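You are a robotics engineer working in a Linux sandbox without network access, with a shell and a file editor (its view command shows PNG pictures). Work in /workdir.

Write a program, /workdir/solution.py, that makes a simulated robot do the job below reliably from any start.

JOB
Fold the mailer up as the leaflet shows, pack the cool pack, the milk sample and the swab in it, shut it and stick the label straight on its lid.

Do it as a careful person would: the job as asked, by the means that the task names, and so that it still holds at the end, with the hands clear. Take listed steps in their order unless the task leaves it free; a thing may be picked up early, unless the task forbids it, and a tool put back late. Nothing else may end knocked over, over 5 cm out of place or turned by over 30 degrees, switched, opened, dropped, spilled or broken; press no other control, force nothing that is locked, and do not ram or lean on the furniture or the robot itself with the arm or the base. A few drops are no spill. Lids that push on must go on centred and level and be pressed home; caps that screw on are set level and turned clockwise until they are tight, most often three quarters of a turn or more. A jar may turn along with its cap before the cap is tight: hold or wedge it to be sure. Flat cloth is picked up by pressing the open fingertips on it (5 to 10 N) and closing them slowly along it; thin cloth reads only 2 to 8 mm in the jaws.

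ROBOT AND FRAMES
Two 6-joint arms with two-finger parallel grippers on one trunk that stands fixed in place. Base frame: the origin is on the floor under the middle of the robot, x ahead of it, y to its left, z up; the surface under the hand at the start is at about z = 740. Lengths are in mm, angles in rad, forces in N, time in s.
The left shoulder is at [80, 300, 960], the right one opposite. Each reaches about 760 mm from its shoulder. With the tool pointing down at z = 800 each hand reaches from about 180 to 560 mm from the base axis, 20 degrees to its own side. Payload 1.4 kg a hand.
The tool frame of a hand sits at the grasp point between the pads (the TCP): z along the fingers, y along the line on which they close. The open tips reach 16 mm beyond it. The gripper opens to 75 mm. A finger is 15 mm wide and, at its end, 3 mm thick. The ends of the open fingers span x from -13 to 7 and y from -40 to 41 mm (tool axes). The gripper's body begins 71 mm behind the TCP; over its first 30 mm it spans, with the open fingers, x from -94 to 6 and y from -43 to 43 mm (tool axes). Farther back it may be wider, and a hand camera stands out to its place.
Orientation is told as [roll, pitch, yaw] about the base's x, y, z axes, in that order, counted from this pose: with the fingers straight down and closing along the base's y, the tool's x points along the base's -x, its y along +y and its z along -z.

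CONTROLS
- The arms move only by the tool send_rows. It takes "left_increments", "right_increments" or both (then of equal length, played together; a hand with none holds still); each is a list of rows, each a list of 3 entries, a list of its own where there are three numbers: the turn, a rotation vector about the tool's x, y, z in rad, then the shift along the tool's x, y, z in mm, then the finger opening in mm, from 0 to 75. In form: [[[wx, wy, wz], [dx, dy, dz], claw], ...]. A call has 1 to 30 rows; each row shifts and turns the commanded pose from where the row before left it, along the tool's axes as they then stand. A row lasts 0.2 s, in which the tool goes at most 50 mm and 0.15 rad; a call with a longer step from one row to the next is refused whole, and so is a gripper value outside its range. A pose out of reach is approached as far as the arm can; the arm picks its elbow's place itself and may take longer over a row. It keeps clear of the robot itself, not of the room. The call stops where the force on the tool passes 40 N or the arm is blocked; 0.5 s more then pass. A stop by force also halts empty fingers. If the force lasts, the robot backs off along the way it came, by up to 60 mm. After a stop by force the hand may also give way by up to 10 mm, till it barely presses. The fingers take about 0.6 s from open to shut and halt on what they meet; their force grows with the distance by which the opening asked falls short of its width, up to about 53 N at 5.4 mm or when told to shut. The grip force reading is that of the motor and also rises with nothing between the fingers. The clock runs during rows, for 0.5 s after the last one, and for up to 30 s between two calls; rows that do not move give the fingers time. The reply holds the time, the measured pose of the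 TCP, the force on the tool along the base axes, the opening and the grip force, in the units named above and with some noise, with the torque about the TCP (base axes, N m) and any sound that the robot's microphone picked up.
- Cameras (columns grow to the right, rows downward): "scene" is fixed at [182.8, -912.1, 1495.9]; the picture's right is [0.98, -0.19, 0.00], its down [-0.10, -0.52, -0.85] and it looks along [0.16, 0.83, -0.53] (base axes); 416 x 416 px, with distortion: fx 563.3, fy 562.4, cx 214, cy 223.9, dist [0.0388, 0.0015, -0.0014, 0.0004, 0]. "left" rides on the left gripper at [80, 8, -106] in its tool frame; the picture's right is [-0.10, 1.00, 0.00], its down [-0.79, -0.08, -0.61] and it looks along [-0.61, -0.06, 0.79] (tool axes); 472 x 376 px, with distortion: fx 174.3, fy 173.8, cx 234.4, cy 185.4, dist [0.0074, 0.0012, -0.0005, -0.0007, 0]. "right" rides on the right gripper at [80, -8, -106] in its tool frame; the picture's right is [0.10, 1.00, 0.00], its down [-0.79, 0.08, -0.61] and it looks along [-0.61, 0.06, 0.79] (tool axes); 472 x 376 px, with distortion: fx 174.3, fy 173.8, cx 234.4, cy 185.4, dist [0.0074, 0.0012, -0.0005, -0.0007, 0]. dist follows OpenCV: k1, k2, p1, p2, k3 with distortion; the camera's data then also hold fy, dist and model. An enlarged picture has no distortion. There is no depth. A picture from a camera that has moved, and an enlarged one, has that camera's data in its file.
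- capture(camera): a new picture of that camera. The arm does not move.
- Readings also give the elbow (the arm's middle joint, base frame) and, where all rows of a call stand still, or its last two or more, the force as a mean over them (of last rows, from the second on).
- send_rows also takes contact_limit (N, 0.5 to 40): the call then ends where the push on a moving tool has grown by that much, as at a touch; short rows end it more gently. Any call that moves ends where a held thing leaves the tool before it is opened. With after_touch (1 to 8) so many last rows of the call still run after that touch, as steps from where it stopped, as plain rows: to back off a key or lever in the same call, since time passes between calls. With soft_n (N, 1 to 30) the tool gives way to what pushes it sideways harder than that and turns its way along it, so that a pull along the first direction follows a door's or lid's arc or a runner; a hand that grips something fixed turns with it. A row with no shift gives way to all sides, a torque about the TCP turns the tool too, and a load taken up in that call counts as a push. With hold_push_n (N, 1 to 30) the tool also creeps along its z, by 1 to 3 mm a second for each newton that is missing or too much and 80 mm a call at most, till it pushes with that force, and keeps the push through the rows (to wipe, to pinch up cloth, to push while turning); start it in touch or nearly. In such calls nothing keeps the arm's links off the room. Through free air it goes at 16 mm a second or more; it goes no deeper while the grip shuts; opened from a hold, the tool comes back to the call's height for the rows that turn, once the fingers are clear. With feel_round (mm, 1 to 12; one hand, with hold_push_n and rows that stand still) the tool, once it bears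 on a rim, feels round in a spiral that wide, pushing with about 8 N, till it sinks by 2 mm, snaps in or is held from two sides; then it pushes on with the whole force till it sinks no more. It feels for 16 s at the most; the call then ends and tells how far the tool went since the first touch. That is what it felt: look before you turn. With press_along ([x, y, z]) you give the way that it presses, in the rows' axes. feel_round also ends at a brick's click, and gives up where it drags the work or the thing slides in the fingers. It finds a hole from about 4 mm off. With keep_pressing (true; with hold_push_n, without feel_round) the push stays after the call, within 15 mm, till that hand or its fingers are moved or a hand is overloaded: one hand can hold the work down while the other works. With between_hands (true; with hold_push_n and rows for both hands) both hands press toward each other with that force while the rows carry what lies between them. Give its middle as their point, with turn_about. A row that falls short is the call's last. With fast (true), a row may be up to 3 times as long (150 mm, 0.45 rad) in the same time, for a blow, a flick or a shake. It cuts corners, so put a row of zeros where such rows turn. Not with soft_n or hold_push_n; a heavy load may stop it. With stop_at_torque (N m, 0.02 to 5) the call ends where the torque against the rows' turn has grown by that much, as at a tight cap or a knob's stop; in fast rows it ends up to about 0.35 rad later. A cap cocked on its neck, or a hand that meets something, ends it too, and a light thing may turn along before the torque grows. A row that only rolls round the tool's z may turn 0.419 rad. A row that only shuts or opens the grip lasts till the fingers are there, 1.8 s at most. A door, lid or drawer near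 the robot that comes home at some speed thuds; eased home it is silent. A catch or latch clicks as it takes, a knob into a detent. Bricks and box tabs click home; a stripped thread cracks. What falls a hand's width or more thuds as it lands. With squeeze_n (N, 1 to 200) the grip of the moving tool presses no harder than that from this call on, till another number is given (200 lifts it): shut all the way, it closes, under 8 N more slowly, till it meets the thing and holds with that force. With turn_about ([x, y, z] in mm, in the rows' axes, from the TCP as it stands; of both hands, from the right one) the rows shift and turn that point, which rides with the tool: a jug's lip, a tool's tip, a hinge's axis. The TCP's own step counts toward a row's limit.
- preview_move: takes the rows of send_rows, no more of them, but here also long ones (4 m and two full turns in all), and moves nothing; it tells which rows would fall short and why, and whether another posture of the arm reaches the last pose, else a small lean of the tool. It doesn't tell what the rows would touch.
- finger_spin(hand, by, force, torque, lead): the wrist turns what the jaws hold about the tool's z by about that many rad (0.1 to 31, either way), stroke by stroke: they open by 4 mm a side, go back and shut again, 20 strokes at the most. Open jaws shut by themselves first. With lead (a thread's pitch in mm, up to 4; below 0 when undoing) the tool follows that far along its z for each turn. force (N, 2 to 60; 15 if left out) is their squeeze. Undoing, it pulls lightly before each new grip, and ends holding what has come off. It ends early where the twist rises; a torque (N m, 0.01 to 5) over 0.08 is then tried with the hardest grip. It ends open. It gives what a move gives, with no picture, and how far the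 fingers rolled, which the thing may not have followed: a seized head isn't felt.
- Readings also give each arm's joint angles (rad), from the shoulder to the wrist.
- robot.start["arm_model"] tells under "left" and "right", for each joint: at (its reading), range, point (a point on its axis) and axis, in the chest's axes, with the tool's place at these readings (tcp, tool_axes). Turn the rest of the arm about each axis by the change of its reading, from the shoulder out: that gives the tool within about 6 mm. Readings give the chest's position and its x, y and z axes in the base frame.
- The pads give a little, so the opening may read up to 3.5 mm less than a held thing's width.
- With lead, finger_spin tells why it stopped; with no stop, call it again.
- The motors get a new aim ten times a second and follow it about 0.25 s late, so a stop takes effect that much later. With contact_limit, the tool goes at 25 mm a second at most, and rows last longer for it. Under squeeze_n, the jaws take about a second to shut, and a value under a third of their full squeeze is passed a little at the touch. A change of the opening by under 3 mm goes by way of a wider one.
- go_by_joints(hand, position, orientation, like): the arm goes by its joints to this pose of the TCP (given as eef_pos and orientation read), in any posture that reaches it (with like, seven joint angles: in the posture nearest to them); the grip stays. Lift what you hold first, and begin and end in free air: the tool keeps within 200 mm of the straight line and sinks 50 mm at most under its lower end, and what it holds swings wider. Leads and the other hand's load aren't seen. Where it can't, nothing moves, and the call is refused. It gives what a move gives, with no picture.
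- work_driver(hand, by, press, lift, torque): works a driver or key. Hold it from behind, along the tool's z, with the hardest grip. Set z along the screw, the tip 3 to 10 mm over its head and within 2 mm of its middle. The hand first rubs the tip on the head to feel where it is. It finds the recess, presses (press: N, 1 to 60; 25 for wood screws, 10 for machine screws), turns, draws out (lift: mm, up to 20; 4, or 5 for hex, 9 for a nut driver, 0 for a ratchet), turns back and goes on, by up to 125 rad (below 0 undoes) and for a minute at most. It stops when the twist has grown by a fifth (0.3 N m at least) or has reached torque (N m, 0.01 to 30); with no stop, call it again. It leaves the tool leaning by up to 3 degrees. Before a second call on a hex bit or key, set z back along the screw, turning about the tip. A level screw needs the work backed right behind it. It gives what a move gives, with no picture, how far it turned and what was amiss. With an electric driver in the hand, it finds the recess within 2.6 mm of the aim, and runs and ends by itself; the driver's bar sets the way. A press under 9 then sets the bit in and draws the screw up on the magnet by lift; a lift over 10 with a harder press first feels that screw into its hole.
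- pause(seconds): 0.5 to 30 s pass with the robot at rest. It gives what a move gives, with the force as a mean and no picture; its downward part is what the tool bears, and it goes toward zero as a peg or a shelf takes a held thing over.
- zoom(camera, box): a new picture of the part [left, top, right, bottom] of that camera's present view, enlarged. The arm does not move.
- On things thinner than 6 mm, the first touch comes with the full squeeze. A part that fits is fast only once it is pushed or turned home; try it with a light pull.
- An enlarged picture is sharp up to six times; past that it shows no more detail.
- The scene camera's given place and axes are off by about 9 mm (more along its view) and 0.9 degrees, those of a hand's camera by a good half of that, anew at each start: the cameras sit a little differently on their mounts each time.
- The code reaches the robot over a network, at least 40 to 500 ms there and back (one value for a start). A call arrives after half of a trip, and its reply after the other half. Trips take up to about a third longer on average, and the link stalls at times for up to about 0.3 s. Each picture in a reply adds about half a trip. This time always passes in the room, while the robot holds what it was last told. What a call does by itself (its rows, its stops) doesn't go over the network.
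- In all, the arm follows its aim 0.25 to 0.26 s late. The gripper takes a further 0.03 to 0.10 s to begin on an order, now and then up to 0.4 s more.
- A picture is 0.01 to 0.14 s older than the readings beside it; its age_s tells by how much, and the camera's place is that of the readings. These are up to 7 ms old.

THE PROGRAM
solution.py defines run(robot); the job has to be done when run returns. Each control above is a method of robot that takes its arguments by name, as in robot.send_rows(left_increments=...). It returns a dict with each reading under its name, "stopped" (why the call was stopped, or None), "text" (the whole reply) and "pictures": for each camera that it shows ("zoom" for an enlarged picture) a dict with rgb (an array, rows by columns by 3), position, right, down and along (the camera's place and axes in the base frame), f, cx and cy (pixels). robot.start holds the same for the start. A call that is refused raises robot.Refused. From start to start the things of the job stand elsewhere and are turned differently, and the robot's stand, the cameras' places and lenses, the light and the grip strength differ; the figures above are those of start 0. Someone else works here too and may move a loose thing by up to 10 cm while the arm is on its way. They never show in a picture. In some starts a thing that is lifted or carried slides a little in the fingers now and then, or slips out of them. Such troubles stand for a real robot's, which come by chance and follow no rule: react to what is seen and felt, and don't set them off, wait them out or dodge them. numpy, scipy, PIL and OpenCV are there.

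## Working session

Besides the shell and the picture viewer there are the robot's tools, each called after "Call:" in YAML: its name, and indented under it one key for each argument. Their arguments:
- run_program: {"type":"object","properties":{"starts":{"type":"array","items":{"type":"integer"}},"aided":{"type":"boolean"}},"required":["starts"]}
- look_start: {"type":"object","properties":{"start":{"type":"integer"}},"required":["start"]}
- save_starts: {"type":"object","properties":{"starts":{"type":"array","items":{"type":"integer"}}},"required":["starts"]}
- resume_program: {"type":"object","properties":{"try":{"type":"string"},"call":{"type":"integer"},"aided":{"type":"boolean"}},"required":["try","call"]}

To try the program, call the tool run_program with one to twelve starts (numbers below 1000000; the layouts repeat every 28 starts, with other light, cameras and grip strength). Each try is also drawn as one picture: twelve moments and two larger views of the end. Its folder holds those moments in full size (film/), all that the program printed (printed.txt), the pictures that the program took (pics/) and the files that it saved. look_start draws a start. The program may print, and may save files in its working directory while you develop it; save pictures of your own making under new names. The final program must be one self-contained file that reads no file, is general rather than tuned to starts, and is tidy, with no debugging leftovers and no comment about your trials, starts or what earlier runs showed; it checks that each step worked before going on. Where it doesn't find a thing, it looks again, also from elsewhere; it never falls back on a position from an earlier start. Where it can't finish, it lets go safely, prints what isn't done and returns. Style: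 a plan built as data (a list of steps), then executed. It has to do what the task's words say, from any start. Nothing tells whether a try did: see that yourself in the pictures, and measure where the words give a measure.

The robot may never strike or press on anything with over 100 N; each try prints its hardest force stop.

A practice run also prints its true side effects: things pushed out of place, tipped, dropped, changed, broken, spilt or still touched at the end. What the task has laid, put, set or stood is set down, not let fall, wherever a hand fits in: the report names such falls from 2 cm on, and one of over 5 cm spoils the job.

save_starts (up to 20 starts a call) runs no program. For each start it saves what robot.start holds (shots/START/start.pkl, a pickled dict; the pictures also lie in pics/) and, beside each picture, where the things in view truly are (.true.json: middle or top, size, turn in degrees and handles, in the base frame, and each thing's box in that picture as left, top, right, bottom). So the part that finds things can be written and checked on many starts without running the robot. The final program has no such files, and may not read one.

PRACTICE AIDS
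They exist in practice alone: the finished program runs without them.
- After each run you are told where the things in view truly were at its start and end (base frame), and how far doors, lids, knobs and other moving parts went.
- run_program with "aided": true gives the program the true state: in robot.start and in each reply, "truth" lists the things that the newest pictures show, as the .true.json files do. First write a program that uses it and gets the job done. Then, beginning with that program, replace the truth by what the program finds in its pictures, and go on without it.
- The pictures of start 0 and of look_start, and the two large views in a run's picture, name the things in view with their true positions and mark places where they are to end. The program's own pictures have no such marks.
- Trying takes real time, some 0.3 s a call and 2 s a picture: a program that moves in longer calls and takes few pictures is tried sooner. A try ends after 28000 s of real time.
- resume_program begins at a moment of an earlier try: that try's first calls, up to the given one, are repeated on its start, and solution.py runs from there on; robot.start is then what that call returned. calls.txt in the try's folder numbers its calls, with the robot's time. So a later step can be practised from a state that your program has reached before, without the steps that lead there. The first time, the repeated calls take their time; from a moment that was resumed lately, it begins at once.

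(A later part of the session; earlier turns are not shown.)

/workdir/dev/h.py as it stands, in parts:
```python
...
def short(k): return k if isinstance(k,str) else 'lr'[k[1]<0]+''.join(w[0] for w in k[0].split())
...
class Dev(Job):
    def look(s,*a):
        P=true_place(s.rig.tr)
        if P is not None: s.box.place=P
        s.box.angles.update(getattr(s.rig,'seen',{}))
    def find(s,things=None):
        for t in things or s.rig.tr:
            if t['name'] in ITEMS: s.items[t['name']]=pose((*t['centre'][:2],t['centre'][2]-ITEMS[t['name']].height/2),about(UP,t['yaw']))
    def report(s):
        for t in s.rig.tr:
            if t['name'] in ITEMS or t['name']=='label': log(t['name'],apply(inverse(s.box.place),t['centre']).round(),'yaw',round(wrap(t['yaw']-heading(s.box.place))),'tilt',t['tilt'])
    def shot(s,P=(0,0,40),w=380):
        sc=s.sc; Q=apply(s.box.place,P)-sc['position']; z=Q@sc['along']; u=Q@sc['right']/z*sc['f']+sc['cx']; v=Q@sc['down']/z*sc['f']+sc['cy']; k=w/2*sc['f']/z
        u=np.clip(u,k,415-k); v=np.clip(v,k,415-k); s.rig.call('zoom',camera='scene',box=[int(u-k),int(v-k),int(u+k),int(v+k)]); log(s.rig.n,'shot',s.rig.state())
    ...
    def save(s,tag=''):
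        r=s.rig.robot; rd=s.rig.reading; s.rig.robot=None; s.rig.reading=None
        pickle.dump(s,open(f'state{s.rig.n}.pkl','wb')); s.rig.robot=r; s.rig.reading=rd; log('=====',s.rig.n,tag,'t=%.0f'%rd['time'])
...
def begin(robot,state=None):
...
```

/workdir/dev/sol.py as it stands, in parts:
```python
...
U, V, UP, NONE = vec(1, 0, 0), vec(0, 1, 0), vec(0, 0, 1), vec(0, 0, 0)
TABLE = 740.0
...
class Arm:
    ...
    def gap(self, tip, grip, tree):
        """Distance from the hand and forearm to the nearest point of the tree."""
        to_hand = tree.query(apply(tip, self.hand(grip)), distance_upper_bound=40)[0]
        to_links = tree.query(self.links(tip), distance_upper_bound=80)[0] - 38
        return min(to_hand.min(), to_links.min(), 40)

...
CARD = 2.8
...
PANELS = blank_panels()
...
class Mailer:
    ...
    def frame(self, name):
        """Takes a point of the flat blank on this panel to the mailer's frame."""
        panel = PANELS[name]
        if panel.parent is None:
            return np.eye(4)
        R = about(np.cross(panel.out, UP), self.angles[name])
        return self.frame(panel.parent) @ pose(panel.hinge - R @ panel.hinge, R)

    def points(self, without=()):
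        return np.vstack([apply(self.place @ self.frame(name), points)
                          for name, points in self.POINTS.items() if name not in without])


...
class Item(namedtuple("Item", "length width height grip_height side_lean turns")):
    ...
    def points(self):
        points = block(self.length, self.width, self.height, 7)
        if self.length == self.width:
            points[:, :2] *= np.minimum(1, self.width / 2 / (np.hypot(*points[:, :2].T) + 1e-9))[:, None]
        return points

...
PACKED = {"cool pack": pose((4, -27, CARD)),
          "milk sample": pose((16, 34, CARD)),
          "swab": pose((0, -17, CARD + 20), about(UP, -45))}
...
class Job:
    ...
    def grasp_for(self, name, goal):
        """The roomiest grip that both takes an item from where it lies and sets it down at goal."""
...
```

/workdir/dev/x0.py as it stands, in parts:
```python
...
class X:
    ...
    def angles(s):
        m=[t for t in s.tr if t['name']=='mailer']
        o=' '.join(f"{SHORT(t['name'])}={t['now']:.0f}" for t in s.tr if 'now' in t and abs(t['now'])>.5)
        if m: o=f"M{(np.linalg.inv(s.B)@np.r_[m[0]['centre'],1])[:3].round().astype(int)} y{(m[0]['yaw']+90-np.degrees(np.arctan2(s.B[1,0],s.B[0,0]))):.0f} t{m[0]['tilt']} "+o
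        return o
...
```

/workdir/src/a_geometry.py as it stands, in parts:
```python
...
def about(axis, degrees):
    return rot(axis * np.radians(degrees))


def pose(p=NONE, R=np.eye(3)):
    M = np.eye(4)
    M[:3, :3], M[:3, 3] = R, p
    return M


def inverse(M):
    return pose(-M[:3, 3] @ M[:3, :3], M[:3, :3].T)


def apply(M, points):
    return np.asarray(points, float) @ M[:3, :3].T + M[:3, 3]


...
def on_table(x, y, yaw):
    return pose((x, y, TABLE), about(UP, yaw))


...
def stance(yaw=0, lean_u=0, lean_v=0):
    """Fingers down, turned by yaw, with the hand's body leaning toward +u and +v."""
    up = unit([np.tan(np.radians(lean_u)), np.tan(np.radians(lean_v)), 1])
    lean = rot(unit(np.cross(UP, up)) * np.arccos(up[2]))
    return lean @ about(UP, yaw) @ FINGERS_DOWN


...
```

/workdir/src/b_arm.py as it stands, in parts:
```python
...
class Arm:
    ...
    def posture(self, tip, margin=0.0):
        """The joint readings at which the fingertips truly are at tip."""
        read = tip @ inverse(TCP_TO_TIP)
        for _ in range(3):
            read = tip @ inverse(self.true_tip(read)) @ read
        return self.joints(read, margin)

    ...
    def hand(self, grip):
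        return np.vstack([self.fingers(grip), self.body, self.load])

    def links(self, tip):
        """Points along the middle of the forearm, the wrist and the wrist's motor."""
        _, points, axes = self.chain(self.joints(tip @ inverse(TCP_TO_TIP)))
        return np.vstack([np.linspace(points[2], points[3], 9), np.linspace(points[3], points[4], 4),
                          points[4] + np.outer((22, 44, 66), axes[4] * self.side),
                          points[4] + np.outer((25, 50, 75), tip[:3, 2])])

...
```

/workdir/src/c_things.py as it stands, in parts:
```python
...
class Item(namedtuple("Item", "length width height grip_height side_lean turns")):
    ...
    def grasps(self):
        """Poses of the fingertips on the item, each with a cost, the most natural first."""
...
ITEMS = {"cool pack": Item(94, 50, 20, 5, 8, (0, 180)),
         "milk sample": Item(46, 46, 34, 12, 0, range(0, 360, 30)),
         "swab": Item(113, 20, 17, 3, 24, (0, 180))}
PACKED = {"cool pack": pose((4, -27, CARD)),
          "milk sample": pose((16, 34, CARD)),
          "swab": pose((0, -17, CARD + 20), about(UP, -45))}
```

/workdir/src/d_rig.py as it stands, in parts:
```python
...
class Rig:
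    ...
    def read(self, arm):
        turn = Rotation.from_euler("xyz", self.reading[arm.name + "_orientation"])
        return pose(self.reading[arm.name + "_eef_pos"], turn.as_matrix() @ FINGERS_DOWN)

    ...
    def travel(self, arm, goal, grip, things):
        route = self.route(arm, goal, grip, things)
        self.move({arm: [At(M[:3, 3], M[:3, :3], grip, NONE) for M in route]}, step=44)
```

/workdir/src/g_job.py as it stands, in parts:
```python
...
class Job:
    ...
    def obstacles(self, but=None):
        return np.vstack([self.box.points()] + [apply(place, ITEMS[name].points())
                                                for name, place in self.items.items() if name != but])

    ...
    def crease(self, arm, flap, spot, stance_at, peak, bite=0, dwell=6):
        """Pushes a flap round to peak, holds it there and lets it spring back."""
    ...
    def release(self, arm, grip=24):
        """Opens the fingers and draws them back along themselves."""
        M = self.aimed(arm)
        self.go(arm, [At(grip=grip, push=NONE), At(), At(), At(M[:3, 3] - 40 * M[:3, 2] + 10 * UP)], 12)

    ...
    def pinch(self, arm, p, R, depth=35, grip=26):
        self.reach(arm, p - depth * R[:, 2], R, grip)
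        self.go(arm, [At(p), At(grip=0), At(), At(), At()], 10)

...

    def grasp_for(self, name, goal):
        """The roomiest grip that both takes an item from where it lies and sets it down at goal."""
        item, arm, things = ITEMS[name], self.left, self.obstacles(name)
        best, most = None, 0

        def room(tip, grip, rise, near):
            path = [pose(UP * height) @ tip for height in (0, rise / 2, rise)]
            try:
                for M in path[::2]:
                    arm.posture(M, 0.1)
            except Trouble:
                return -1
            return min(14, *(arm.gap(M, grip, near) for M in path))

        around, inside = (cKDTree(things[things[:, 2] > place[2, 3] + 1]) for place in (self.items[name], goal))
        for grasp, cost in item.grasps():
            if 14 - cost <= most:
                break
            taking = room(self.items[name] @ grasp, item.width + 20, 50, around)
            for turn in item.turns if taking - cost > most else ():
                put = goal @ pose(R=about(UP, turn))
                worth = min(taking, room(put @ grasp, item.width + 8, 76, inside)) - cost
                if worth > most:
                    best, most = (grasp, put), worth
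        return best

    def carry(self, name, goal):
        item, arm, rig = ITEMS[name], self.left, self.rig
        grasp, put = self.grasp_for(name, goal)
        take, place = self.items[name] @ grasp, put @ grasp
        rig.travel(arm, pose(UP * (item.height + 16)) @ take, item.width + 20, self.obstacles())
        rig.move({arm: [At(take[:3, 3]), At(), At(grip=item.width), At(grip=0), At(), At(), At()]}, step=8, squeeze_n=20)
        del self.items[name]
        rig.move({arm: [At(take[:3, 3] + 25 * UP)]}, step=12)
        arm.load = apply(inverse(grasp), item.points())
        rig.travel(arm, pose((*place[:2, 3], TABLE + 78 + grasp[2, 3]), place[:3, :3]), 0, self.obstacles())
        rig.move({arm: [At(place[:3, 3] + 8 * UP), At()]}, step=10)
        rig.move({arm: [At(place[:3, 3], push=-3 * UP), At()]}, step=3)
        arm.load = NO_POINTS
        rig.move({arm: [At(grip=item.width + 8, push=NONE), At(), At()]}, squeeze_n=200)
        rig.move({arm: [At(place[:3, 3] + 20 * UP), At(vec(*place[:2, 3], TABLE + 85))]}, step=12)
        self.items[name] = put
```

```bash
cd /workdir; cat dev/h.py dev/dry.py solution.py tmp/v.py tmp/build.py
```

```text
import sys,os,pickle,re,traceback,inspect
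sys.path.insert(0,'/workdir/dev')
from sol import *
import sol
np.set_printoptions(precision=1,suppress=True,linewidth=200)
NAMES={'mailer front wall':'front','mailer back wall':'back','mailer lid':'lid','mailer tuck flap':'tuck'}
for n,s in(('left',1),('right',-1)):
    for a,b in(('front ear','front ear'),('back ear','back ear'),('lid wing','wing'),('outer wall','outer'),('wall top','top'),('inner wall','inner')): NAMES[f'mailer {n} {a}']=(b,s)
def short(k): return k if isinstance(k,str) else 'lr'[k[1]<0]+''.join(w[0] for w in k[0].split())
LOG=open('log.txt','w')
def log(*a): print(re.sub(r'\[ ','[',re.sub(' +',' ',' '.join(map(str,a)))).replace('. ',' ').replace('.]',']'),file=LOG,flush=True)
def true_place(tr):
    loc={'floor':(0,0)}; A=[];B=[]
    for t in tr:
        k=NAMES.get(t['name'])
        if k and PANELS[k].parent=='floor': A.append(PANELS[k].hinge[:2]); B.append(t['pivot'][:2])
        if t['name']=='mailer': m=t
    if len(A)<2: return None
    A=np.array(A);B=np.array(B,float); a=A-A.mean(0); b=B-B.mean(0); th=np.arctan2((a[:,0]*b[:,1]-a[:,1]*b[:,0]).sum(),(a*b).sum())
    return on_table(*(B.mean(0)-rot([0,0,th])[:2,:2]@A.mean(0)),np.degrees(th))
class DevRig(Rig):
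    n=0; clicks=0; job=None; tr=[]; ang={}; quiet=False
    def call(s,name,**k):
        r=Rig.call(s,name,**k); s.n+=1
        if r.get('truth'):
            s.tr=r['truth']; s.seen={NAMES[t['name']]:t['now'] for t in s.tr if t['name'] in NAMES}; s.ang={**s.ang,**s.seen}
        if name!='preview_move':
            ex=[l for l in r['text'].split('\n') if not l.startswith(('left_','right_','time','chest','stops so far','left joints','right joints'))]
            if ex and 'time' in r: log('   !!',ex)
        return r
    def state(s):
        o=' '.join(f'{short(k)}={v:.0f}' for k,v in getattr(s,'seen',{}).items() if abs(v-getattr(s,'shown',{}).get(k,0))>.7)
        s.shown={**getattr(s,'shown',{}),**{k:v for k,v in getattr(s,'seen',{}).items() if abs(v-getattr(s,'shown',{}).get(k,0))>.7}}
        m=[t for t in s.tr if t['name']=='mailer']; P=true_place(s.tr)
        if P is not None and s.job.box:
            D=inverse(s.job.box.place)@P
            if norm(D[:2,3])>1.5 or abs(heading(D))>1: o=f'M{D[:2,3].round()}y{heading(D):.0f} '+o
        if m and m[0]['tilt']: o=f"t{m[0]['tilt']} "+o
        return o
    chop=0
    def move(s,paths,*a,**k):
        n=max(map(len,paths.values()))
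        if s.chop and n>s.chop and not any(f.function=='travel' for f in inspect.stack()[1:3]):
            for i in range(0,n,s.chop): s.move({h:p[i:i+s.chop] or [At()] for h,p in paths.items()},*a,**k)
            return
        tag=[f.function for f in inspect.stack()[1:7] if f.function not in('go','both','move','play')][0]
        try: Rig.move(s,paths,*a,**k)
        finally:
            j=s.job; st=s.state()
            if j.box and (tag not in('travel','lift_off') or st): log(s.n,tag,*[f"{a.name[0]}{j.where(a)[:3,3].round()}e{(j.where(a)-j.aimed(a))[:3,3].round()}F{j.felt(a).round()}"+(f"g{s.width(a)}" if a.grip>0 or s.width(a)>.3 else '') for a in paths],'|',st)
    def wait(s,t): Rig.wait(s,t); log(s.n,'wait',s.state())
sol.Rig=DevRig
class Dev(Job):
    def look(s,*a):
        P=true_place(s.rig.tr)
        if P is not None: s.box.place=P
        s.box.angles.update(getattr(s.rig,'seen',{}))
    def find(s,things=None):
        for t in things or s.rig.tr:
            if t['name'] in ITEMS: s.items[t['name']]=pose((*t['centre'][:2],t['centre'][2]-ITEMS[t['name']].height/2),about(UP,t['yaw']))
    def report(s):
        for t in s.rig.tr:
            if t['name'] in ITEMS or t['name']=='label': log(t['name'],apply(inverse(s.box.place),t['centre']).round(),'yaw',round(wrap(t['yaw']-heading(s.box.place))),'tilt',t['tilt'])
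    def shot(s,P=(0,0,40),w=380):
        sc=s.sc; Q=apply(s.box.place,P)-sc['position']; z=Q@sc['along']; u=Q@sc['right']/z*sc['f']+sc['cx']; v=Q@sc['down']/z*sc['f']+sc['cy']; k=w/2*sc['f']/z
        u=np.clip(u,k,415-k); v=np.clip(v,k,415-k); s.rig.call('zoom',camera='scene',box=[int(u-k),int(v-k),int(u+k),int(v+k)]); log(s.rig.n,'shot',s.rig.state())
    def snap(s,c): s.rig.call('capture',camera=c); log(s.rig.n,'snap',s.rig.state())
    def save(s,tag=''):
        r=s.rig.robot; rd=s.rig.reading; s.rig.robot=None; s.rig.reading=None
        pickle.dump(s,open(f'state{s.rig.n}.pkl','wb')); s.rig.robot=r; s.rig.reading=rd; log('=====',s.rig.n,tag,'t=%.0f'%rd['time'])
    def drag(j,goal):
        G=inverse(j.box.place)@goal; P={a:vec(0,110*s,2.5) for s,a in j.arm.items()}; O={a:stance(0,0,10*s) for s,a in j.arm.items()}
        for a in P: j.press(a,P[a]+2*UP,O[a],6)
        j.both({a:[At(P[a],push=unit(apply(G,P[a])-P[a])*4-6*UP),At(apply(G,P[a]),G[:3,:3]@O[a]),At(push=NONE),At(apply(G,P[a])+30*UP)] for a in P},8); j.look()
def begin(robot,state=None):
    if state:
        import glob
        j=pickle.load(open(glob.glob(f'/workdir/runs/{state[0]}*/state{state[1]}.pkl')[0],'rb')); j.rig.robot=robot; j.rig.reading=robot.start
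        for a in j.arm.values(): a.load=getattr(a,'load',NO_POINTS); a.body=Arm(a.name).body
        j.items=getattr(j,'items',{}); return j
    j=Dev(robot); j.rig.job=j; j.rig.tr=robot.start['truth']; j.box=Mailer(true_place(j.rig.tr)); j.sc={k:v for k,v in robot.start['pictures']['scene'].items() if k!='rgb'}
    K={10:(320,-18),12:(355,21),19:(331,-69),22:(349,-43)}; st=min(K,key=lambda k:norm(j.box.place[:2,3]-K[k]))
    C=pickle.load(open('/workdir/dev/calib.pkl','rb')); j.start=st
    for a in j.arm.values(): a.faults=C[st,a.name][0]; j.rig.take_stock(a)
    return j
def guarded(f):
    def run(robot):
        try: f(robot)
        except Exception: log(''.join(traceback.format_exc().splitlines(True)[-1:])+' < '.join(f'{f.name}:{f.lineno}' for f in traceback.extract_tb(sys.exc_info()[2])[::-1]))
    return run
"""dry run of solution.py on an ideal robot: reach and clearances"""
import sys,os,runpy; os.chdir('/workdir/tmp'); sys.path.insert(0,'/workdir/dev')
from h import *
import h
class Fake:
    class Refused(Exception): pass
    start={'time':0}
    def rd(s):
        r={'time':0,'stopped':None,'text':'','pictures':{}}
        for a in s.j.arm.values():
            M=a.command(a.aim,NONE); r[a.name+'_eef_pos']=M[:3,3]; r[a.name+'_orientation']=Rotation.from_matrix(M[:3,:3]@FINGERS_DOWN).as_euler('xyz'); r[a.name+'_gripper_width']=a.grip
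        return r
    def __getattr__(s,n): return lambda **k:s.rd()
F=Fake(); b0=h.begin
def begin(robot,state=None):
    j=b0(robot,state); F.j=j; j.rig.reading=F.rd(); j.rig.chop=0; return j
h.begin=begin
def play(s,states,options,p0=Rig.play):
    j=s.job; tag=[f.function for f in inspect.stack()[1:8] if f.function not in('go','both','move')][0]; out=[]
    for a,row in states.items():
        b=j.arm[-a.side]; m=[]
        for i,(sent,tip,g,_) in enumerate(row):
            bt,bg=(states[b][i][1:3] if b in states else (b.aim,b.grip)); q=a.joints(sent)
            P=j.box.points(); loc=apply(inverse(tip),P); far=P[np.linalg.norm(loc,axis=1)>45]
            m.append((a.gap(tip,g,cKDTree(b.outline(bt,bg))),a.link_gap(tip,b.links(bt)),a.gap(tip,g,cKDTree(far)),np.degrees(min((q-JOINT_LOW).min(),(JOINT_HIGH-q).min())),apply(tip,a.body)[:,2].min()-740))
        m=np.min(m,0)
        if m[0]<15 or m[1]<15 or (m[2]<8) or m[3]<3 or m[4]<15: print(tag,a.name,'hand,link,box,joint,table',m.round(),'at',(inverse(j.box.place)@row[-1][1])[:3,3].round())
    p0(s,states,options)
DevRig.play=play; DevRig.chop=property(lambda s:0,lambda s,v:None); Dev.save=lambda s,*a:print('--'); Dev.shot=Dev.snap=lambda *a:None
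def look(s,*a):
    for k in s.box.angles:
        if s.box.angles[k]<1 and getattr(s,'last',None) and k in s.last: s.box.angles[k]=s.last[k]
Dev.look=look; pr=Job.prise
def prise(s,arm,holder,hinge,*a):
    sg=int(np.sign(hinge[1])); s.last={'front':19} if hinge[0]<0 else {('back ear',sg):19} if hinge[0]>50 else {('outer',sg):3,('top',sg):11,('inner',sg):11}
    return pr(s,arm,holder,hinge,*a)
Dev.prise=prise; Dev.felt=lambda s,a:a.push@s.box.place[:3,:3]
runpy.run_path('/workdir/solution.py')['run'](F); print(open('log.txt').read().splitlines()[-2:])
import sys; sys.path.insert(0,'/workdir/dev')
from h import *
@guarded
def run(robot):
    j=begin(robot,('040',208)); j.rig.chop=0; 
    j.find(pickle.load(open('/workdir/tmp/layouts.pkl','rb'))[22].values()); j.find()
    try:
        j.rig.travel(j.right,pose((200,-480,930),stance()),0,j.obstacles())
        for n in ITEMS:
            j.find(); j.carry(n,j.box.place@PACKED[n]); j.report(); j.save()
        j.snap('left')
        j.rig.travel(j.left,pose((400,330,900),stance(0,-45,0)),75,j.obstacles()); j.snap('left'); j.rig.call('zoom',camera='scene',box=[300,60,415,260])
    finally: j.shot((0,0,90),330)
import sys,glob,os; sys.path.insert(0,'/workdir/tmp')
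from mont import *
d=sorted(glob.glob('/workdir/runs/*'))[-1] if len(sys.argv)<2 or sys.argv[1]=='-' else glob.glob('/workdir/runs/'+sys.argv[1])[0]
print(d)
if os.path.exists(d+'/log.txt'): print(open(d+'/log.txt').read())
f=[x for x in sorted(glob.glob(d+'/pics/*.png')) if not os.path.basename(x).startswith('000')]
if len(sys.argv)>2: f=eval('f['+sys.argv[2]+']')
if f: mont(f[-12:],4 if len(f)>6 else 3 if len(f)>4 else 2,1,'/workdir/tmp/m1.png',[os.path.basename(x) for x in f[-12:]])
import glob
s=''.join(open(f).read() for f in sorted(glob.glob('/workdir/src/*.py')))
open('/workdir/dev/sol.py','w').write(s.rstrip()+'\n')
```

Call:
resume_program:
  try: "040_start22"
  call: 208
  aided: true

```text
start 22: the program ran to its end; ended at 564 s after 42 calls; force stops 0; side effects: none; picture: runs/041_start22/film.png
truly, at the start (base frame, mm): mailer middle [349.0, -43.0, 741.0], turned -87.0 degrees; cool pack middle [464.0, 271.0, 750.0], turned -148.0 degrees; mailer inside top [353.0, -42.0, 743.0], turned -87.0 degrees; milk sample middle [408.0, 379.0, 757.0], turned -151.0 degrees; swab middle [607.0, 174.0, 748.0], turned -168.0 degrees; label middle [401.0, -408.0, 815.0], turned -126.0 degrees; mailer left inner wall middle [339.0, 146.0, 741.0], turned to 0.0 degrees (shut 90.0, open 0.0); mailer front wall middle [260.0, -47.0, 741.0], turned to -0.0 degrees (shut 90.0, open 0.0); mailer left wall top middle [341.0, 113.0, 741.0], turned to 0.0 degrees (shut 90.0, open 0.0); mailer right front ear middle [267.0, -161.0, 741.0], turned to -0.0 degrees (shut 90.0, open 0.0); mailer left outer wall middle [343.0, 79.0, 741.0], turned to -0.0 degrees (shut 90.0, open 0.0); mailer left front ear middle [255.0, 66.0, 741.0], turned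 to -0.0 degrees (shut 90.0, open 0.0); mailer left back ear middle [431.0, 76.0, 741.0], turned to 0.0 degrees (shut 90.0, open 0.0); mailer right outer wall middle [355.0, -164.0, 741.0], turned to -0.0 degrees (shut 90.0, open 0.0); mailer right wall top middle [357.0, -198.0, 741.0], turned to 0.0 degrees (shut 90.0, open 0.0); mailer back wall middle [439.0, -38.0, 741.0], turned to -0.0 degrees (shut 90.0, open 0.0)
truly, at the end (base frame, mm): mailer middle [395.0, 12.0, 741.0], turned -78.0 degrees; cool pack middle [540.0, 234.0, 750.0], turned -153.0 degrees; mailer inside top [399.0, 13.0, 743.0], turned -78.0 degrees; milk sample middle [415.0, 54.0, 760.0], turned -16.0 degrees; swab middle [387.0, 0.0, 751.0], turned 146.0 degrees; label middle [401.0, -408.0, 815.0], turned -126.0 degrees; mailer left lid wing middle [447.0, 128.0, 860.0], turned to 0.1 degrees (shut 90.0, open 0.0); mailer left wall top middle [377.0, 98.0, 803.0], turned to 88.7 degrees (shut 90.0, open 0.0); mailer left back ear middle [412.0, 106.0, 773.0], turned to 89.5 degrees (shut 90.0, open 0.0); mailer left outer wall middle [376.0, 101.0, 772.0], turned to 89.5 degrees (shut 90.0, open 0.0); mailer left inner wall middle [377.0, 94.0, 773.0], turned to 90.6 degrees (shut 90.0, open 0.0); label feeder middle [432.0, -430.0, 777.0], turned -126.0 degrees; black lead middle [388.0, -580.0, 743.0]; mailer tuck flap middle [458.0, 26.0, 932.0], turned to 61.4 degrees (shut 90.0, open 0.0); mailer lid middle [469.0, 28.0, 859.0], turned to -4.2 degrees (shut 90.0, open 0.0); mailer back wall middle [456.0, 26.0, 772.0], turned to 84.1 degrees (shut 90.0, open 0.0)
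truly, parts that move: mailer left inner wall turns from 90 (shut) to 0 (open) degrees: 0 at the start, 0 to 100.2 on the way, 90.6 at the end; mailer front wall turns from 90 (shut) to 0 (open) degrees: -0 at the start, -0 to 89.6 on the way, 89.6 at the end; mailer left wall top turns from 90 (shut) to 0 (open) degrees: 0 at the start, 0 to 90 on the way, 88.7 at the end; mailer right front ear turns from 90 (shut) to 0 (open) degrees: -0 at the start, -0 to 90.5 on the way, 89.5 at the end; mailer left outer wall turns from 90 (shut) to 0 (open) degrees: -0 at the start, -0 to 90.4 on the way, 89.5 at the end; mailer left front ear turns from 90 (shut) to 0 (open) degrees: -0 at the start, -0 to 90 on the way, 89.5 at the end; mailer left back ear turns from 90 (shut) to 0 (open) degrees: 0 at the start, 0 to 90.2 on the way, 89.5 at the end; mailer right outer wall turns from 90 (shut) to 0 (open) degrees: -0 at the start, -0 to 90.4 on the way, 89.5 at the end
```

```bash
cd /workdir; python tmp/v.py -; cat dev/vis0.py dev/cal0.py; cat tmp/mont.py
```

```text
/workdir/runs/041_start22
213 carry l[93 266 8]e[-0 1 -0]F[0 -0 1] | 
214 carry l[94 266 32]e[-0 1 -1]F[-1 -0 4] | 
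217 carry l[4 -27 20]e[-1 0 1]F[1 -0 -2] | 
218 carry l[-1 -23 9]e[-6 5 -2]F[2 -1 -5] | 
219 carry l[2 -26 11]e[-2 1 -0]F[1 -0 -2]g58.3 | 
220 carry l[3 -26 85]e[-2 1 -0]F[1 -0 -2]g58.3 | 
cool pack [170 230 10] yaw -152 tilt 0
swab [238 172 8] yaw -167 tilt 0
label [46 -415 75] yaw -125 tilt 0
===== 220 t=474
224 carry l[34 372 12]e[0 0 -0]F[0 -0 0]g44.1 | 
225 carry l[35 373 37]e[0 1 -0]F[0 -0 0]g44.1 | 
229 carry l[31 37 31]e[15 3 8]F[-2 -1 -6]g44.1 | t11 front=90 lid=-14
230 carry l[24 37 20]e[8 3 5]F[-1 -1 -8]g44.1 | t7 lid=-18
231 carry l[25 36 20]e[9 2 5]F[-1 -1 -4]g54.1 | t6 M[-3 3]y-2 lid=-20
232 carry l[17 36 85]e[1 2 0]F[-0 -0 0]g54.2 | M[-5 3]y-2 lid=-3 tuck=78
cool pack [170 230 10] yaw -152 tilt 0
swab [238 172 8] yaw -167 tilt 0
label [46 -415 75] yaw -125 tilt 0
===== 232 t=515
235 travel l[249 176 39]e[-1 0 2]F[1 1 -2]g40.3 | M[-2 1]y-1 lid=-4 tuck=61
236 carry l[252 174 6]e[2 -1 2]F[0 0 -1]g18.7 | M[-2 1]y-1 
237 carry l[249 175 27]e[-1 -0 -1]F[0 -0 2]g18.7 | M[-2 1]y-1 
240 travel l[9 -25 84]e[0 0 1]F[1 -1 -2]g18.7 | t3 M[-1 1]y-1 tuck=67
241 carry l[9 -25 37]e[-0 0 2]F[2 -1 -4]g18.7 | M[6 -4]y3 
242 carry l[4 -21 25]e[-5 4 -3]F[1 -1 -3]g18.7 | M[6 -4]y3 
243 carry l[7 -24 27]e[-2 1 -1]F[1 -0 -1]g28.5 | M[6 -4]y3 
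244 carry l[7 -24 84]e[-2 2 -1]F[0 -0 -1]g28.5 | M[6 -4]y3 lid=-5 tuck=65
cool pack [170 230 10] yaw -152 tilt 0
swab [-5 -14 11] yaw 137 tilt 0
label [46 -415 75] yaw -125 tilt 0
===== 244 t=556
245 snap M[6 -4]y3 tuck=64
247 travel l[26 323 160]e[-1 0 0]F[3 0 -3]g75.0 | tuck=61
248 snap M[30 5]y14 
250 shot M[30 5]y14 

from base0 import *
from scipy.ndimage import map_coordinates, gaussian_filter
class Cam:
    def __init__(s,p):
        R=np.array([p['right'],p['down'],p['along']]).T; u,_,vt=np.linalg.svd(R)
        s.M=T(u@vt,p['position']); s.f=np.array([p['f'],p.get('fy',p['f'])]); s.c=np.array([p['cx'],p['cy']]); s.d=p.get('dist',np.zeros(5)); s.rgb=p['rgb']
    def project(s,P,M=None):
        M=s.M if M is None else M
        Q=(P-M[:3,3])@M[:3,:3]; z=np.maximum(Q[...,2],1.); x=Q[...,0]/z; y=Q[...,1]/z; r=np.minimum(x*x+y*y,4)
        k1,k2,p1,p2,k3=s.d; k=1+r*(k1+r*(k2+r*k3))
        return np.stack([x*k+2*p1*x*y+p2*(r+2*x*x),y*k+p1*(r+2*y*y)+2*p2*x*y],-1)*s.f+s.c
HALF=[(-109,0),(-110.5,5.5),(-114.5,9.5),(-120,11),(-120,88.5),(-118,88.5),(-116,119),(-101.5,143.5),(-66,143.5),(-62,139.5),(-61,139.5),(-61,152.5),(-57,152.5),(-54,219.5),(54,219.5),(57,152.5),(61,152.5),(61,139.5),(62,139.5),(66,143.5),(101.5,143.5),(116,119),(118,88.5),(122,88.5),(122,81),(124.5,81),(126.5,90),(131,99),(141,110),(156,122),(175,132.5),(213.5,132.5),(231,81),(238.5,81),(238.5,76),(273,76),(281,74.5),(288,70),(292.5,63),(294,55),(294,0)]
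OUT=np.array(HALF+[(u,-v) for u,v in HALF[-2:0:-1]],float)
def samples(poly,step=6,minlen=7):
    P=[];D=[]
    for a,b in zip(poly,np.roll(poly,-1,0)):
        L=np.linalg.norm(b-a)
        if L<minlen: continue
        n=max(1,int(L/step))
        for t in (np.arange(n)+.5)/n: P.append(a+t*(b-a)); D.append((b-a)/L)
    return np.array(P),np.array(D)
def delta(x): return T(rv(x[:3]),x[3:6])
def truth_pose(things):
    loc={'mailer':(0,0),'mailer front wall':(-59,0),'mailer back wall':(59,0),'mailer lid':(120,0),'mailer tuck flap':(235,0)}
    for n,s in(('left',1),('right',-1)):
        loc.update({f'mailer {n} outer wall':(0,90.6*s),f'mailer {n} wall top':(0,151.3*s),f'mailer {n} inner wall':(0,158.8*s),f'mailer {n} front ear':(-89.7,87.6*s),f'mailer {n} back ear':(89.7,87.6*s)})
    A=np.array([loc[t['name']] for t in things if t['name'] in loc]); B=np.array([t.get('pivot',t.get('centre'))[:2] for t in things if t['name'] in loc])
    a=A-A.mean(0); b=B-B.mean(0); th=np.arctan2((a[:,0]*b[:,1]-a[:,1]*b[:,0]).sum(),(a*b).sum())
    R=rv([0,0,th]); return T(R,np.r_[B.mean(0)-R[:2,:2]@A.mean(0),740])
def fit_cam(cam,B,M0=None,dbg=None,prior=(0.1,20)):
    p,d=samples(OUT); P=np.c_[p,np.full(len(p),2.8)]@B[:3,:3].T+B[:3,3]; N=np.c_[-d[:,1],d[:,0],0*d[:,0]]@B[:3,:3].T; D=np.c_[d,0*d[:,0]]@B[:3,:3].T
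    rgb=cam.rgb.astype('f4'); F=np.log(rgb[...,2]+15); H,W=F.shape; sc=cam.f[0]/174
    M=cam.M.copy() if M0 is None else M0.copy()
    wood=gaussian_filter((rgb[...,0]-rgb[...,2])/(rgb[...,0]+rgb[...,2]+10),1)
    def at(F,q): return map_coordinates(F,[q[...,1],q[...,0]],order=1,mode='nearest')
    def ins(q): return (q[...,0]>2)&(q[...,0]<W-3)&(q[...,1]>2)&(q[...,1]<H-3)
    if M0 is None:
        G=gaussian_filter(F,1.5*sc); best=(-1,)
        for rz in np.arange(-.08,.081,.02):
            M1=M@delta([0,0,rz,0,0,0]); q=cam.project(P,M1); n=cam.project(P+N,M1)-q; t=cam.project(P+D,M1)-q
            nn=np.c_[-t[:,1],t[:,0]]; nn*=np.sign((nn*n).sum(1))[:,None]/np.linalg.norm(nn,axis=1)[:,None]
            for rx in np.arange(-.12,.121,.015):
              for ry in np.arange(-.12,.121,.015):
                M2=M@delta([rx,ry,rz,0,0,0]); q=cam.project(P[::2],M2); a=q+nn[::2]*3*sc
                s=(np.clip(at(G,q-nn[::2]*3*sc)-at(G,a),-.3,.6)*ins(q)*(at(wood,a)>.15)).sum()
                if s>best[0]: best=(s,M2)
        M=best[1]
    for rng in [8,6,4,3,2,2]:
        G=gaussian_filter(F,max(.6,rng*sc/5))
        q=cam.project(P,M); n=cam.project(P+N,M)-q; t=cam.project(P+D,M)-q
        nn=np.c_[-t[:,1],t[:,0]]; nn*=np.sign((nn*n).sum(1))[:,None]/np.linalg.norm(nn,axis=1)[:,None]
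        s=np.arange(-rng*sc,rng*sc+.01,.25); Q=q[:,None]+s[None,:,None]*nn[:,None]
        g=at(G,Q-.75*nn[:,None])-at(G,Q+.75*nn[:,None]); k=g.argmax(1); i=np.arange(len(k)); e=Q[i,k]
        ok=ins(e)&(k>0)&(k<len(s)-1)&(at(F,e-3*nn)-at(F,e+3*nn)>.25)&(at(wood,e+4*nn)-at(wood,e-4*nn)>.08)&(((P-M[:3,3])@M[:3,2])>20)
        if ok.sum()<15: return None
        for it in range(3):
            f=lambda M:((cam.project(P[ok],M)-e[ok])*nn[ok]).sum(1)
            r=f(M); J=np.array([(f(M@delta(np.eye(6)[j]*1e-3))-r)/1e-3 for j in range(6)]).T
            w=1/(1+(r/(rng*sc/4))**2); A=J.T@(J*w[:,None])+np.diag([1/prior[0]**2]*3+[1/prior[1]**2]*3)
            M=M@delta(-np.linalg.solve(A,J.T@(w*r)))
    if dbg is not None:
        im=cv2.resize(cam.rgb[:,:,::-1],None,fx=2,fy=2,interpolation=cv2.INTER_CUBIC)
        for a,o in zip(cam.project(P,M),ok):
            if abs(a).max()<2000: cv2.circle(im,tuple(np.round(a*2+.5).astype(int)),1,(0,255,0) if o else (0,0,255),-1)
        dbg.append(im)
    return M,ok.sum(),np.sqrt(np.median(r**2))*1.48,A,(ok,r)
def tips(cam):
    """tool pose of camera as given"""
from vis0 import *
from scipy.optimize import least_squares
def grav(h,q):
    M,P,A=chain(h,q)
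    ms=[(1,(P[1]+P[2])/2,1.2),(2,(P[2]+P[3])/2,.9),(3,(P[3]+P[4])/2,.45),(4,P[4]+M[:3,2]*20,.4),(5,P[4]+M[:3,2]*90,.6)]
    return np.array([sum(((c-P[j])[0]*A[j][1]-(c-P[j])[1]*A[j][0])*9.81e-3*m for k,c,m in ms if k>=j) for j in range(6)])
def true_tool(h,q,x,g=None):
    g=grav(h,q) if g is None else g
    S=T(np.eye(3),[300,0,800])
    return S@delta(x[18:24])@np.linalg.inv(S)@chain(h,q+x[:6]+x[12:18]*g)[0]
def find_tips(p):
    g=p['rgb'].astype('f4').mean(2); g=gaussian_filter(g,.7); H,W=g.shape; out=[]
    card=np.median(g[:60])
    m=(g<card*.68).astype('u1'); m=cv2.morphologyEx(m,cv2.MORPH_OPEN,np.ones((5,5),'u1'))
    n,lab,st,_=cv2.connectedComponentsWithStats(m)
    for lo,hi in((0,W//2),(W//2,W)):
        l=lab[:,lo:hi]; k=np.bincount(l[l>0]).argmax(); ys,xs=np.nonzero(l==k); y0=ys.min(); x0=xs[ys<y0+5].mean()+lo
        out.append((x0,y0-.5))
    return np.array(out)
SIG=np.r_[[.05]*6,[.007]*3,[4,4,8],[.001,.002,.003,.008,.005,.001],[.005]*3,[8]*3]
MEAN=np.zeros(24); MEAN[13]=.001; MEAN[15]=.011
TIP=np.array([4.6,39.75,15.5])
def calibrate(h,L,X,zp,w,tip=TIP,tw=.7):
    G=[grav(h,l[0]) for l in L]; zc=Cam(zp); uv=find_tips(zp)
    P=np.array([tip*[1,-1,1],tip])+np.array([[0,-1,0],[0,1,0]])*(w-75)/2
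    def res(y):
        x=MEAN+y*SIG; o=[]; Xc=X@delta(x[6:12])
        for l,g in zip(L,G):
            E=np.linalg.inv(l[2])@true_tool(h,l[0],x,g)@Xc
            o.append(np.r_[logR(E[:3,:3])/.003,E[:3,3]/.9])
        return np.r_[np.ravel(o),y,((zc.project(P,Xc)-uv)/tw).ravel()]
    f=least_squares(res,np.zeros(24),loss='soft_l1')
    x=MEAN+f.x*SIG
    return x,X@delta(x[6:12]),f,zc,uv
import sys,cv2,numpy as np
def mont(files,cols,scale=1,out='tmp/m.png',labels=None):
    ims=[cv2.imread(f) if isinstance(f,str) else f for f in files]
    h=max(i.shape[0] for i in ims); w=max(i.shape[1] for i in ims)
    rows=(len(ims)+cols-1)//cols
    M=np.zeros((rows*h,cols*w,3),np.uint8)
    for k,i in enumerate(ims):
        i=i.copy()
        if labels: cv2.putText(i,str(labels[k]),(3,14),0,0.5,(0,255,255),1)
        M[k//cols*h:k//cols*h+i.shape[0],k%cols*w:k%cols*w+i.shape[1]]=i
    if scale!=1: M=cv2.resize(M,None,fx=scale,fy=scale,interpolation=cv2.INTER_CUBIC if scale>1 else cv2.INTER_AREA)
    cv2.imwrite(out,M)
```

View /workdir/tmp/m1.png

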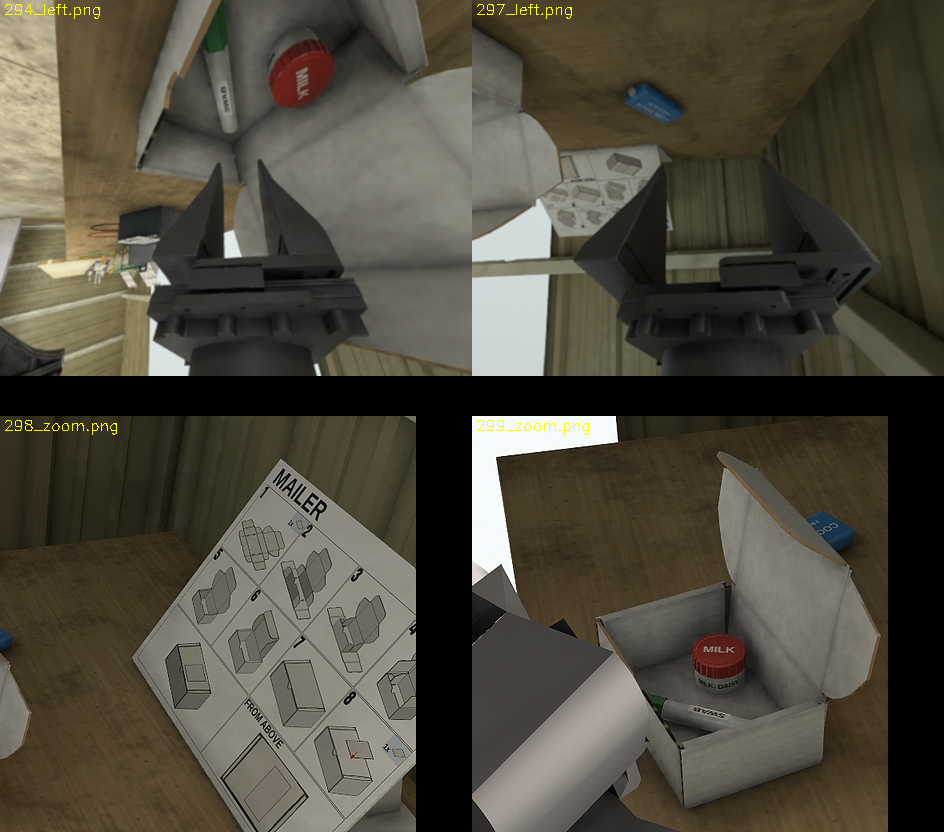

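View /workdir/runs/041_start22/film.png

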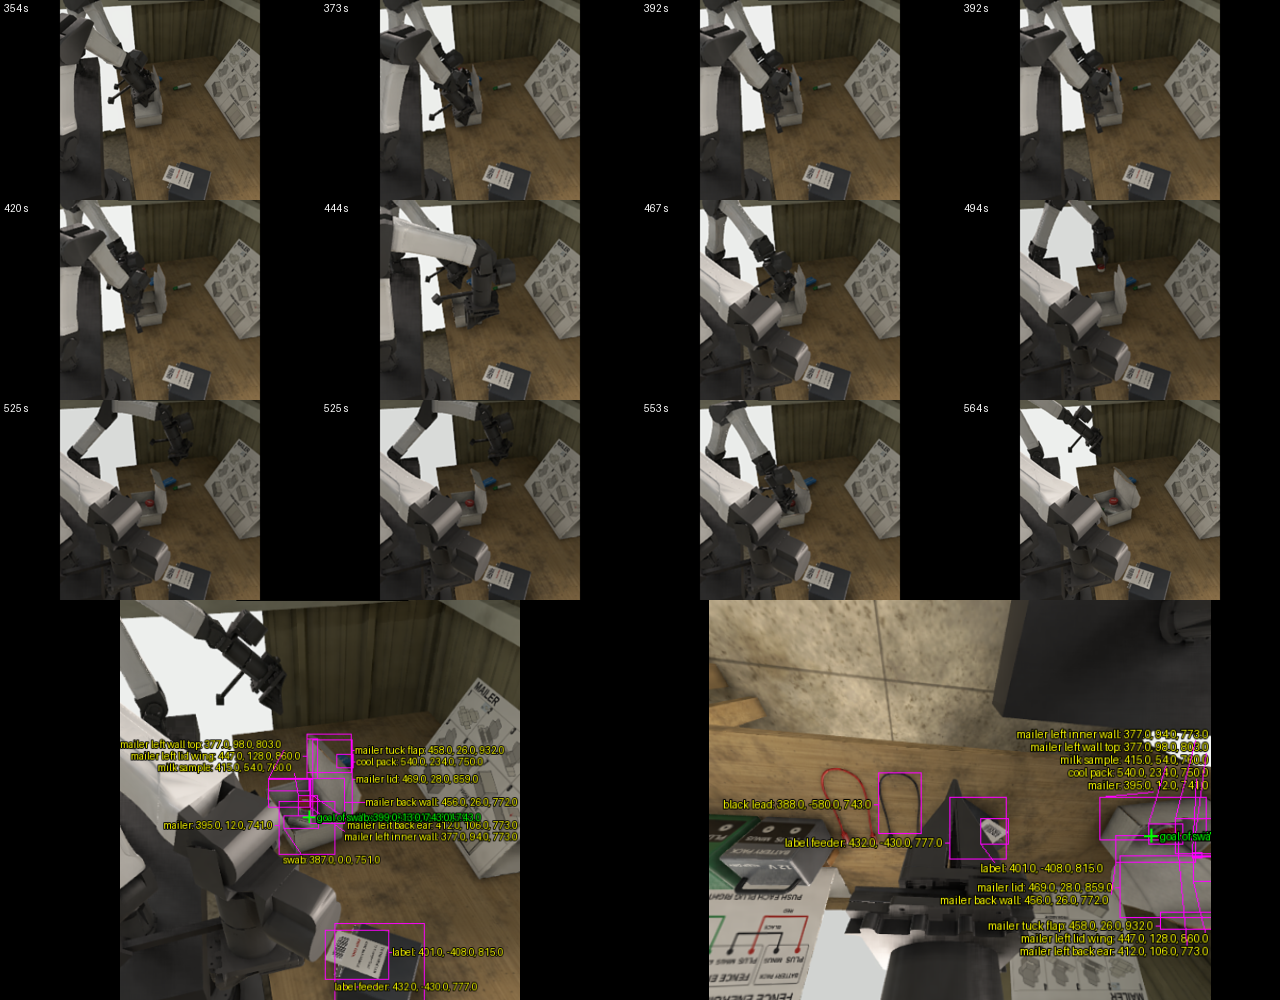

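```bash
cd /workdir; cat > tmp/a.py <<'E'
import sys,os; os.chdir('/workdir/tmp'); sys.path.insert(0,'/workdir/dev')
from h import *
j=pickle.load(open('/workdir/runs/041_start22/state220.pkl','rb'))
print({short(k):round(v) for k,v in j.box.angles.items()})
a=j.left
for n in ('milk sample',):
    g,put=j.grasp_for(n,j.box.place@PACKED[n]); M=put@g; L=inverse(j.box.place)@M
    print(L.round(2)); 
    for dz in (0,40,76):
        T=pose(UP*dz)@M
        for k in ('lid','tuck',('wing',1),'back'):
            t=cKDTree(j.box.points([x for x in PANELS if x!=k]))
            print(dz,k,t.query(apply(T,a.hand(50)))[0].min().round(),(t.query(a.links(T))[0]-38).round()[-10:])
E
python tmp/a.py; sed -n 208,250p runs/041_start22/calls.txt | cut -c1-150 | head -20; ls runs/041_start22/film
```

```text
{'floor': 0, 'front': 89, 'back': 84, 'lid': 0, 'tuck': 0, 'lfe': 90, 'lbe': 90, 'lw': 0, 'lo': 90, 'lt': 89, 'li': 91, 'rfe': 90, 'rbe': 90, 'rw': 0, 'ro': 90, 'rt': 89, 'ri': 90}
[[ 0.9  0.5  0.  16. ]
 [ 0.5 -0.9  0.  34. ]
 [ 0.   0.  -1.  14.8]
 [ 0.   0.   0.   1. ]]
0 lid 4.0 [99. 84. 71. 64. 48. 32. 17. 60. 58. 55.]
0 tuck 9.0 [74. 68. 66. 63. 47. 31. 15. 61. 66. 75.]
0 ('wing', 1) 2.0 [117. 103.  92.  84.  82.  83.  88.  81.  79.  77.]
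0 back 23.0 [188. 166. 144. 123. 115. 108. 103. 102.  84.  68.]
40 lid 5.0 [129. 110.  93.  78.  65.  53.  41.  68.  62.  59.]
40 tuck 4.0 [92. 80. 71. 67. 51. 35. 20. 65. 62. 62.]
40 ('wing', 1) 3.0 [145. 127. 111.  98.  96.  97. 102.  88.  83.  80.]
40 back 30.0 [226. 203. 180. 158. 151. 145. 141. 135. 114.  95.]
76 lid 29.0 [159. 139. 119. 101.  90.  80.  71.  85.  72.  64.]
76 tuck 4.0 [116.  99.  85.  74.  59.  45.  31.  69.  66.  63.]
76 ('wing', 1) 35.0 [174. 154. 135. 118. 116. 117. 121. 104.  92.  84.]
76 back 42.0 [260. 237. 213. 190. 185. 180. 177. 167. 145. 124.]
208 443.9 s send_rows
209 444.4 s preview_move
210 448.1 s send_rows
211 449.6 s preview_move
212 452.9 s send_rows
213 460.0 s send_rows
214 461.3 s send_rows
215 462.0 s preview_move
216 467.3 s send_rows
217 469.6 s send_rows
218 471.1 s send_rows
219 472.4 s send_rows
220 474.5 s send_rows
221 478.0 s preview_move
222 484.8 s send_rows
223 486.5 s send_rows
224 491.5 s send_rows
225 493.5 s send_rows
226 494.4 s preview_move
227 501.7 s send_rows
00_354s.png
01_373s.png
02_392s.png
03_392s.png
04_420s.png
05_444s.png
06_467s.png
07_494s.png
08_525s.png
09_525s.png
10_553s.png
11_564s.png
```

```bash
cd /workdir; python - <<'E'
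import re
s=open('src/g_job.py').read()
a=s.index('    def grasp_for'); b=s.index('    def carry')
s=s[:a]+'''    def grasp_for(self, name, goal):
        """The roomiest grip that both takes an item from where it lies and sets it down at goal."""
        item, arm, things = ITEMS[name], self.left, self.obstacles(name)
        tall = cKDTree(things[things[:, 2] > TABLE + 70])
        best, least = None, 40

        def tightness(tip, grip, rise, low):
            path = [pose(UP * height) @ tip for height in (0, rise / 2, rise)]
            try:
                for M in path[::2]:
                    arm.posture(M, 0.1)
            except Trouble:
                return np.inf
            return sum(max(0, room - min(arm.gap(M, grip, near) for M in path))
                       for near, room in ((low, 10), (tall, 26)))

        around, inside = (cKDTree(things[things[:, 2] > place[2, 3] + 1]) for place in (self.items[name], goal))
        for grasp, cost in item.grasps():
            if cost >= least:
                break
            cost += tightness(self.items[name] @ grasp, item.width + 20, 50, around)
            for turn in item.turns if cost < least else ():
                put = goal @ pose(R=about(UP, turn))
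                total = cost + tightness(put @ grasp, item.width + 8, 76, inside)
                if total < least:
                    best, least = (grasp, put), total
        return best

'''+s[b:]
s+='''
    def hold_lid(self, s):
        p = apply(self.box.frame("lid"), (218, 47 * s, CARD / 2))
        lean = 90 - self.box.angles["back"] - self.box.angles["lid"]
        self.pinch(self.arm[s], p, stance(-90 * s, lean * 1.4, 45 * s), 70, 40)

    def fold_wing(self, s):
        self.crease(self.arm[s], ("wing", s), (190, 120 * s),
                    lambda a: stance(-90 * s, np.interp(a, [0, 160], [15, -20]), 45 * s), 160)
'''
open('src/g_job.py','w').write(s)
s=open('src/c_things.py').read()
s=s.replace('pose((16, 34, CARD))','pose((2, 34, CARD))')
open('src/c_things.py','w').write(s)
E
python tmp/build.py
cat > solution.py <<'E'
import sys; sys.path.insert(0,'/workdir/dev')
from h import *
@guarded
def run(robot):
    j=begin(robot,('040',208)); j.rig.chop=0; 
    j.find(pickle.load(open('/workdir/tmp/layouts.pkl','rb'))[22].values()); j.find()
    j.items['cool pack']=on_table(540,234,-153)
    try:
        j.rig.travel(j.right,pose((250,-330,1000),stance()),0,j.obstacles())
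        for n in ITEMS:
            j.find(); j.carry(n,j.box.place@PACKED[n]); j.look(); j.report(); j.save()
        j.shot((0,0,90),330)
        j.rig.chop=6
        for s in (1,-1):
            j.hold_lid(-s); j.fold_wing(s); j.look(); j.shot((0,0,90),330); j.release(j.arm[-s],40); j.look(); j.save()
    finally: j.shot((0,0,90),330)
E
time python dev/dry.py
```

```text
travel right hand,link,box,joint,table [ 40. 253.  40.   3. 278.] at [-107. -340.  260.]
carry left hand,link,box,joint,table [ 40. 251.   2.  57.  30.] at [  5. -27.  11.]
--
carry left hand,link,box,joint,table [ 40. 290.   2.  50.  34.] at [ 6. 34. 15.]
carry left hand,link,box,joint,table [ 40. 267.   3.  50.  44.] at [ 6. 34. 85.]
--
--
pinch right hand,link,box,joint,table [  1.  42.   1.  22. 164.] at [ 75. -47. 160.]
crease left hand,link,box,joint,table [ 40. 110.   7.  16. 133.] at [ 57.  42. 134.]
crease left hand,link,box,joint,table [ 40. 111.   8.  47. 133.] at [ 35.  95. 136.]
release right hand,link,box,joint,table [ 40. 161.   5.  25. 164.] at [ 80. -75. 198.]
--
pinch left hand,link,box,joint,table [ 40. 136.   1.  17. 164.] at [ 75.  47. 160.]
crease right hand,link,box,joint,table [ 40. 110.   7.  22. 133.] at [ 57. -42. 134.]
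crease right hand,link,box,joint,table [ 40. 111.   8.  48. 133.] at [ 35. -95. 136.]
release left hand,link,box,joint,table [ 40. 161.   5.  20. 164.] at [ 80.  75. 198.]
--
[" !! ['']", '260 release l[80 75 198]e[-0 0 0]F[0 0 0]g40.0 | ']
real	0m17.615s
user	0m17.507s
sys	0m0.136s
```

```bash
cd /workdir; sed -i 's/^        j.shot((0,0,90),330)$/        j.park(j.left); j.shot((0,0,90),330); j.save()/' solution.py; python dev/dry.py | grep -v carry
```

```text
travel right hand,link,box,joint,table [ 40. 253.  40.   3. 278.] at [-107. -340.  260.]
--
--
--
--
pinch right hand,link,box,joint,table [ 40. 287.   1.  22. 164.] at [ 75. -47. 160.]
crease left hand,link,box,joint,table [ 40. 110.   7.  16. 133.] at [ 57.  42. 134.]
crease left hand,link,box,joint,table [ 40. 111.   8.  47. 133.] at [ 35.  95. 136.]
release right hand,link,box,joint,table [ 40. 161.   5.  25. 164.] at [ 80. -75. 198.]
--
pinch left hand,link,box,joint,table [ 40. 136.   1.  17. 164.] at [ 75.  47. 160.]
crease right hand,link,box,joint,table [ 40. 110.   7.  22. 133.] at [ 57. -42. 134.]
crease right hand,link,box,joint,table [ 40. 111.   8.  48. 133.] at [ 35. -95. 136.]
release left hand,link,box,joint,table [ 40. 161.   5.  20. 164.] at [ 80.  75. 198.]
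--
[" !! ['']", '262 release l[80 75 198]e[-0 0 0]F[0 0 0]g40.0 | ']
```

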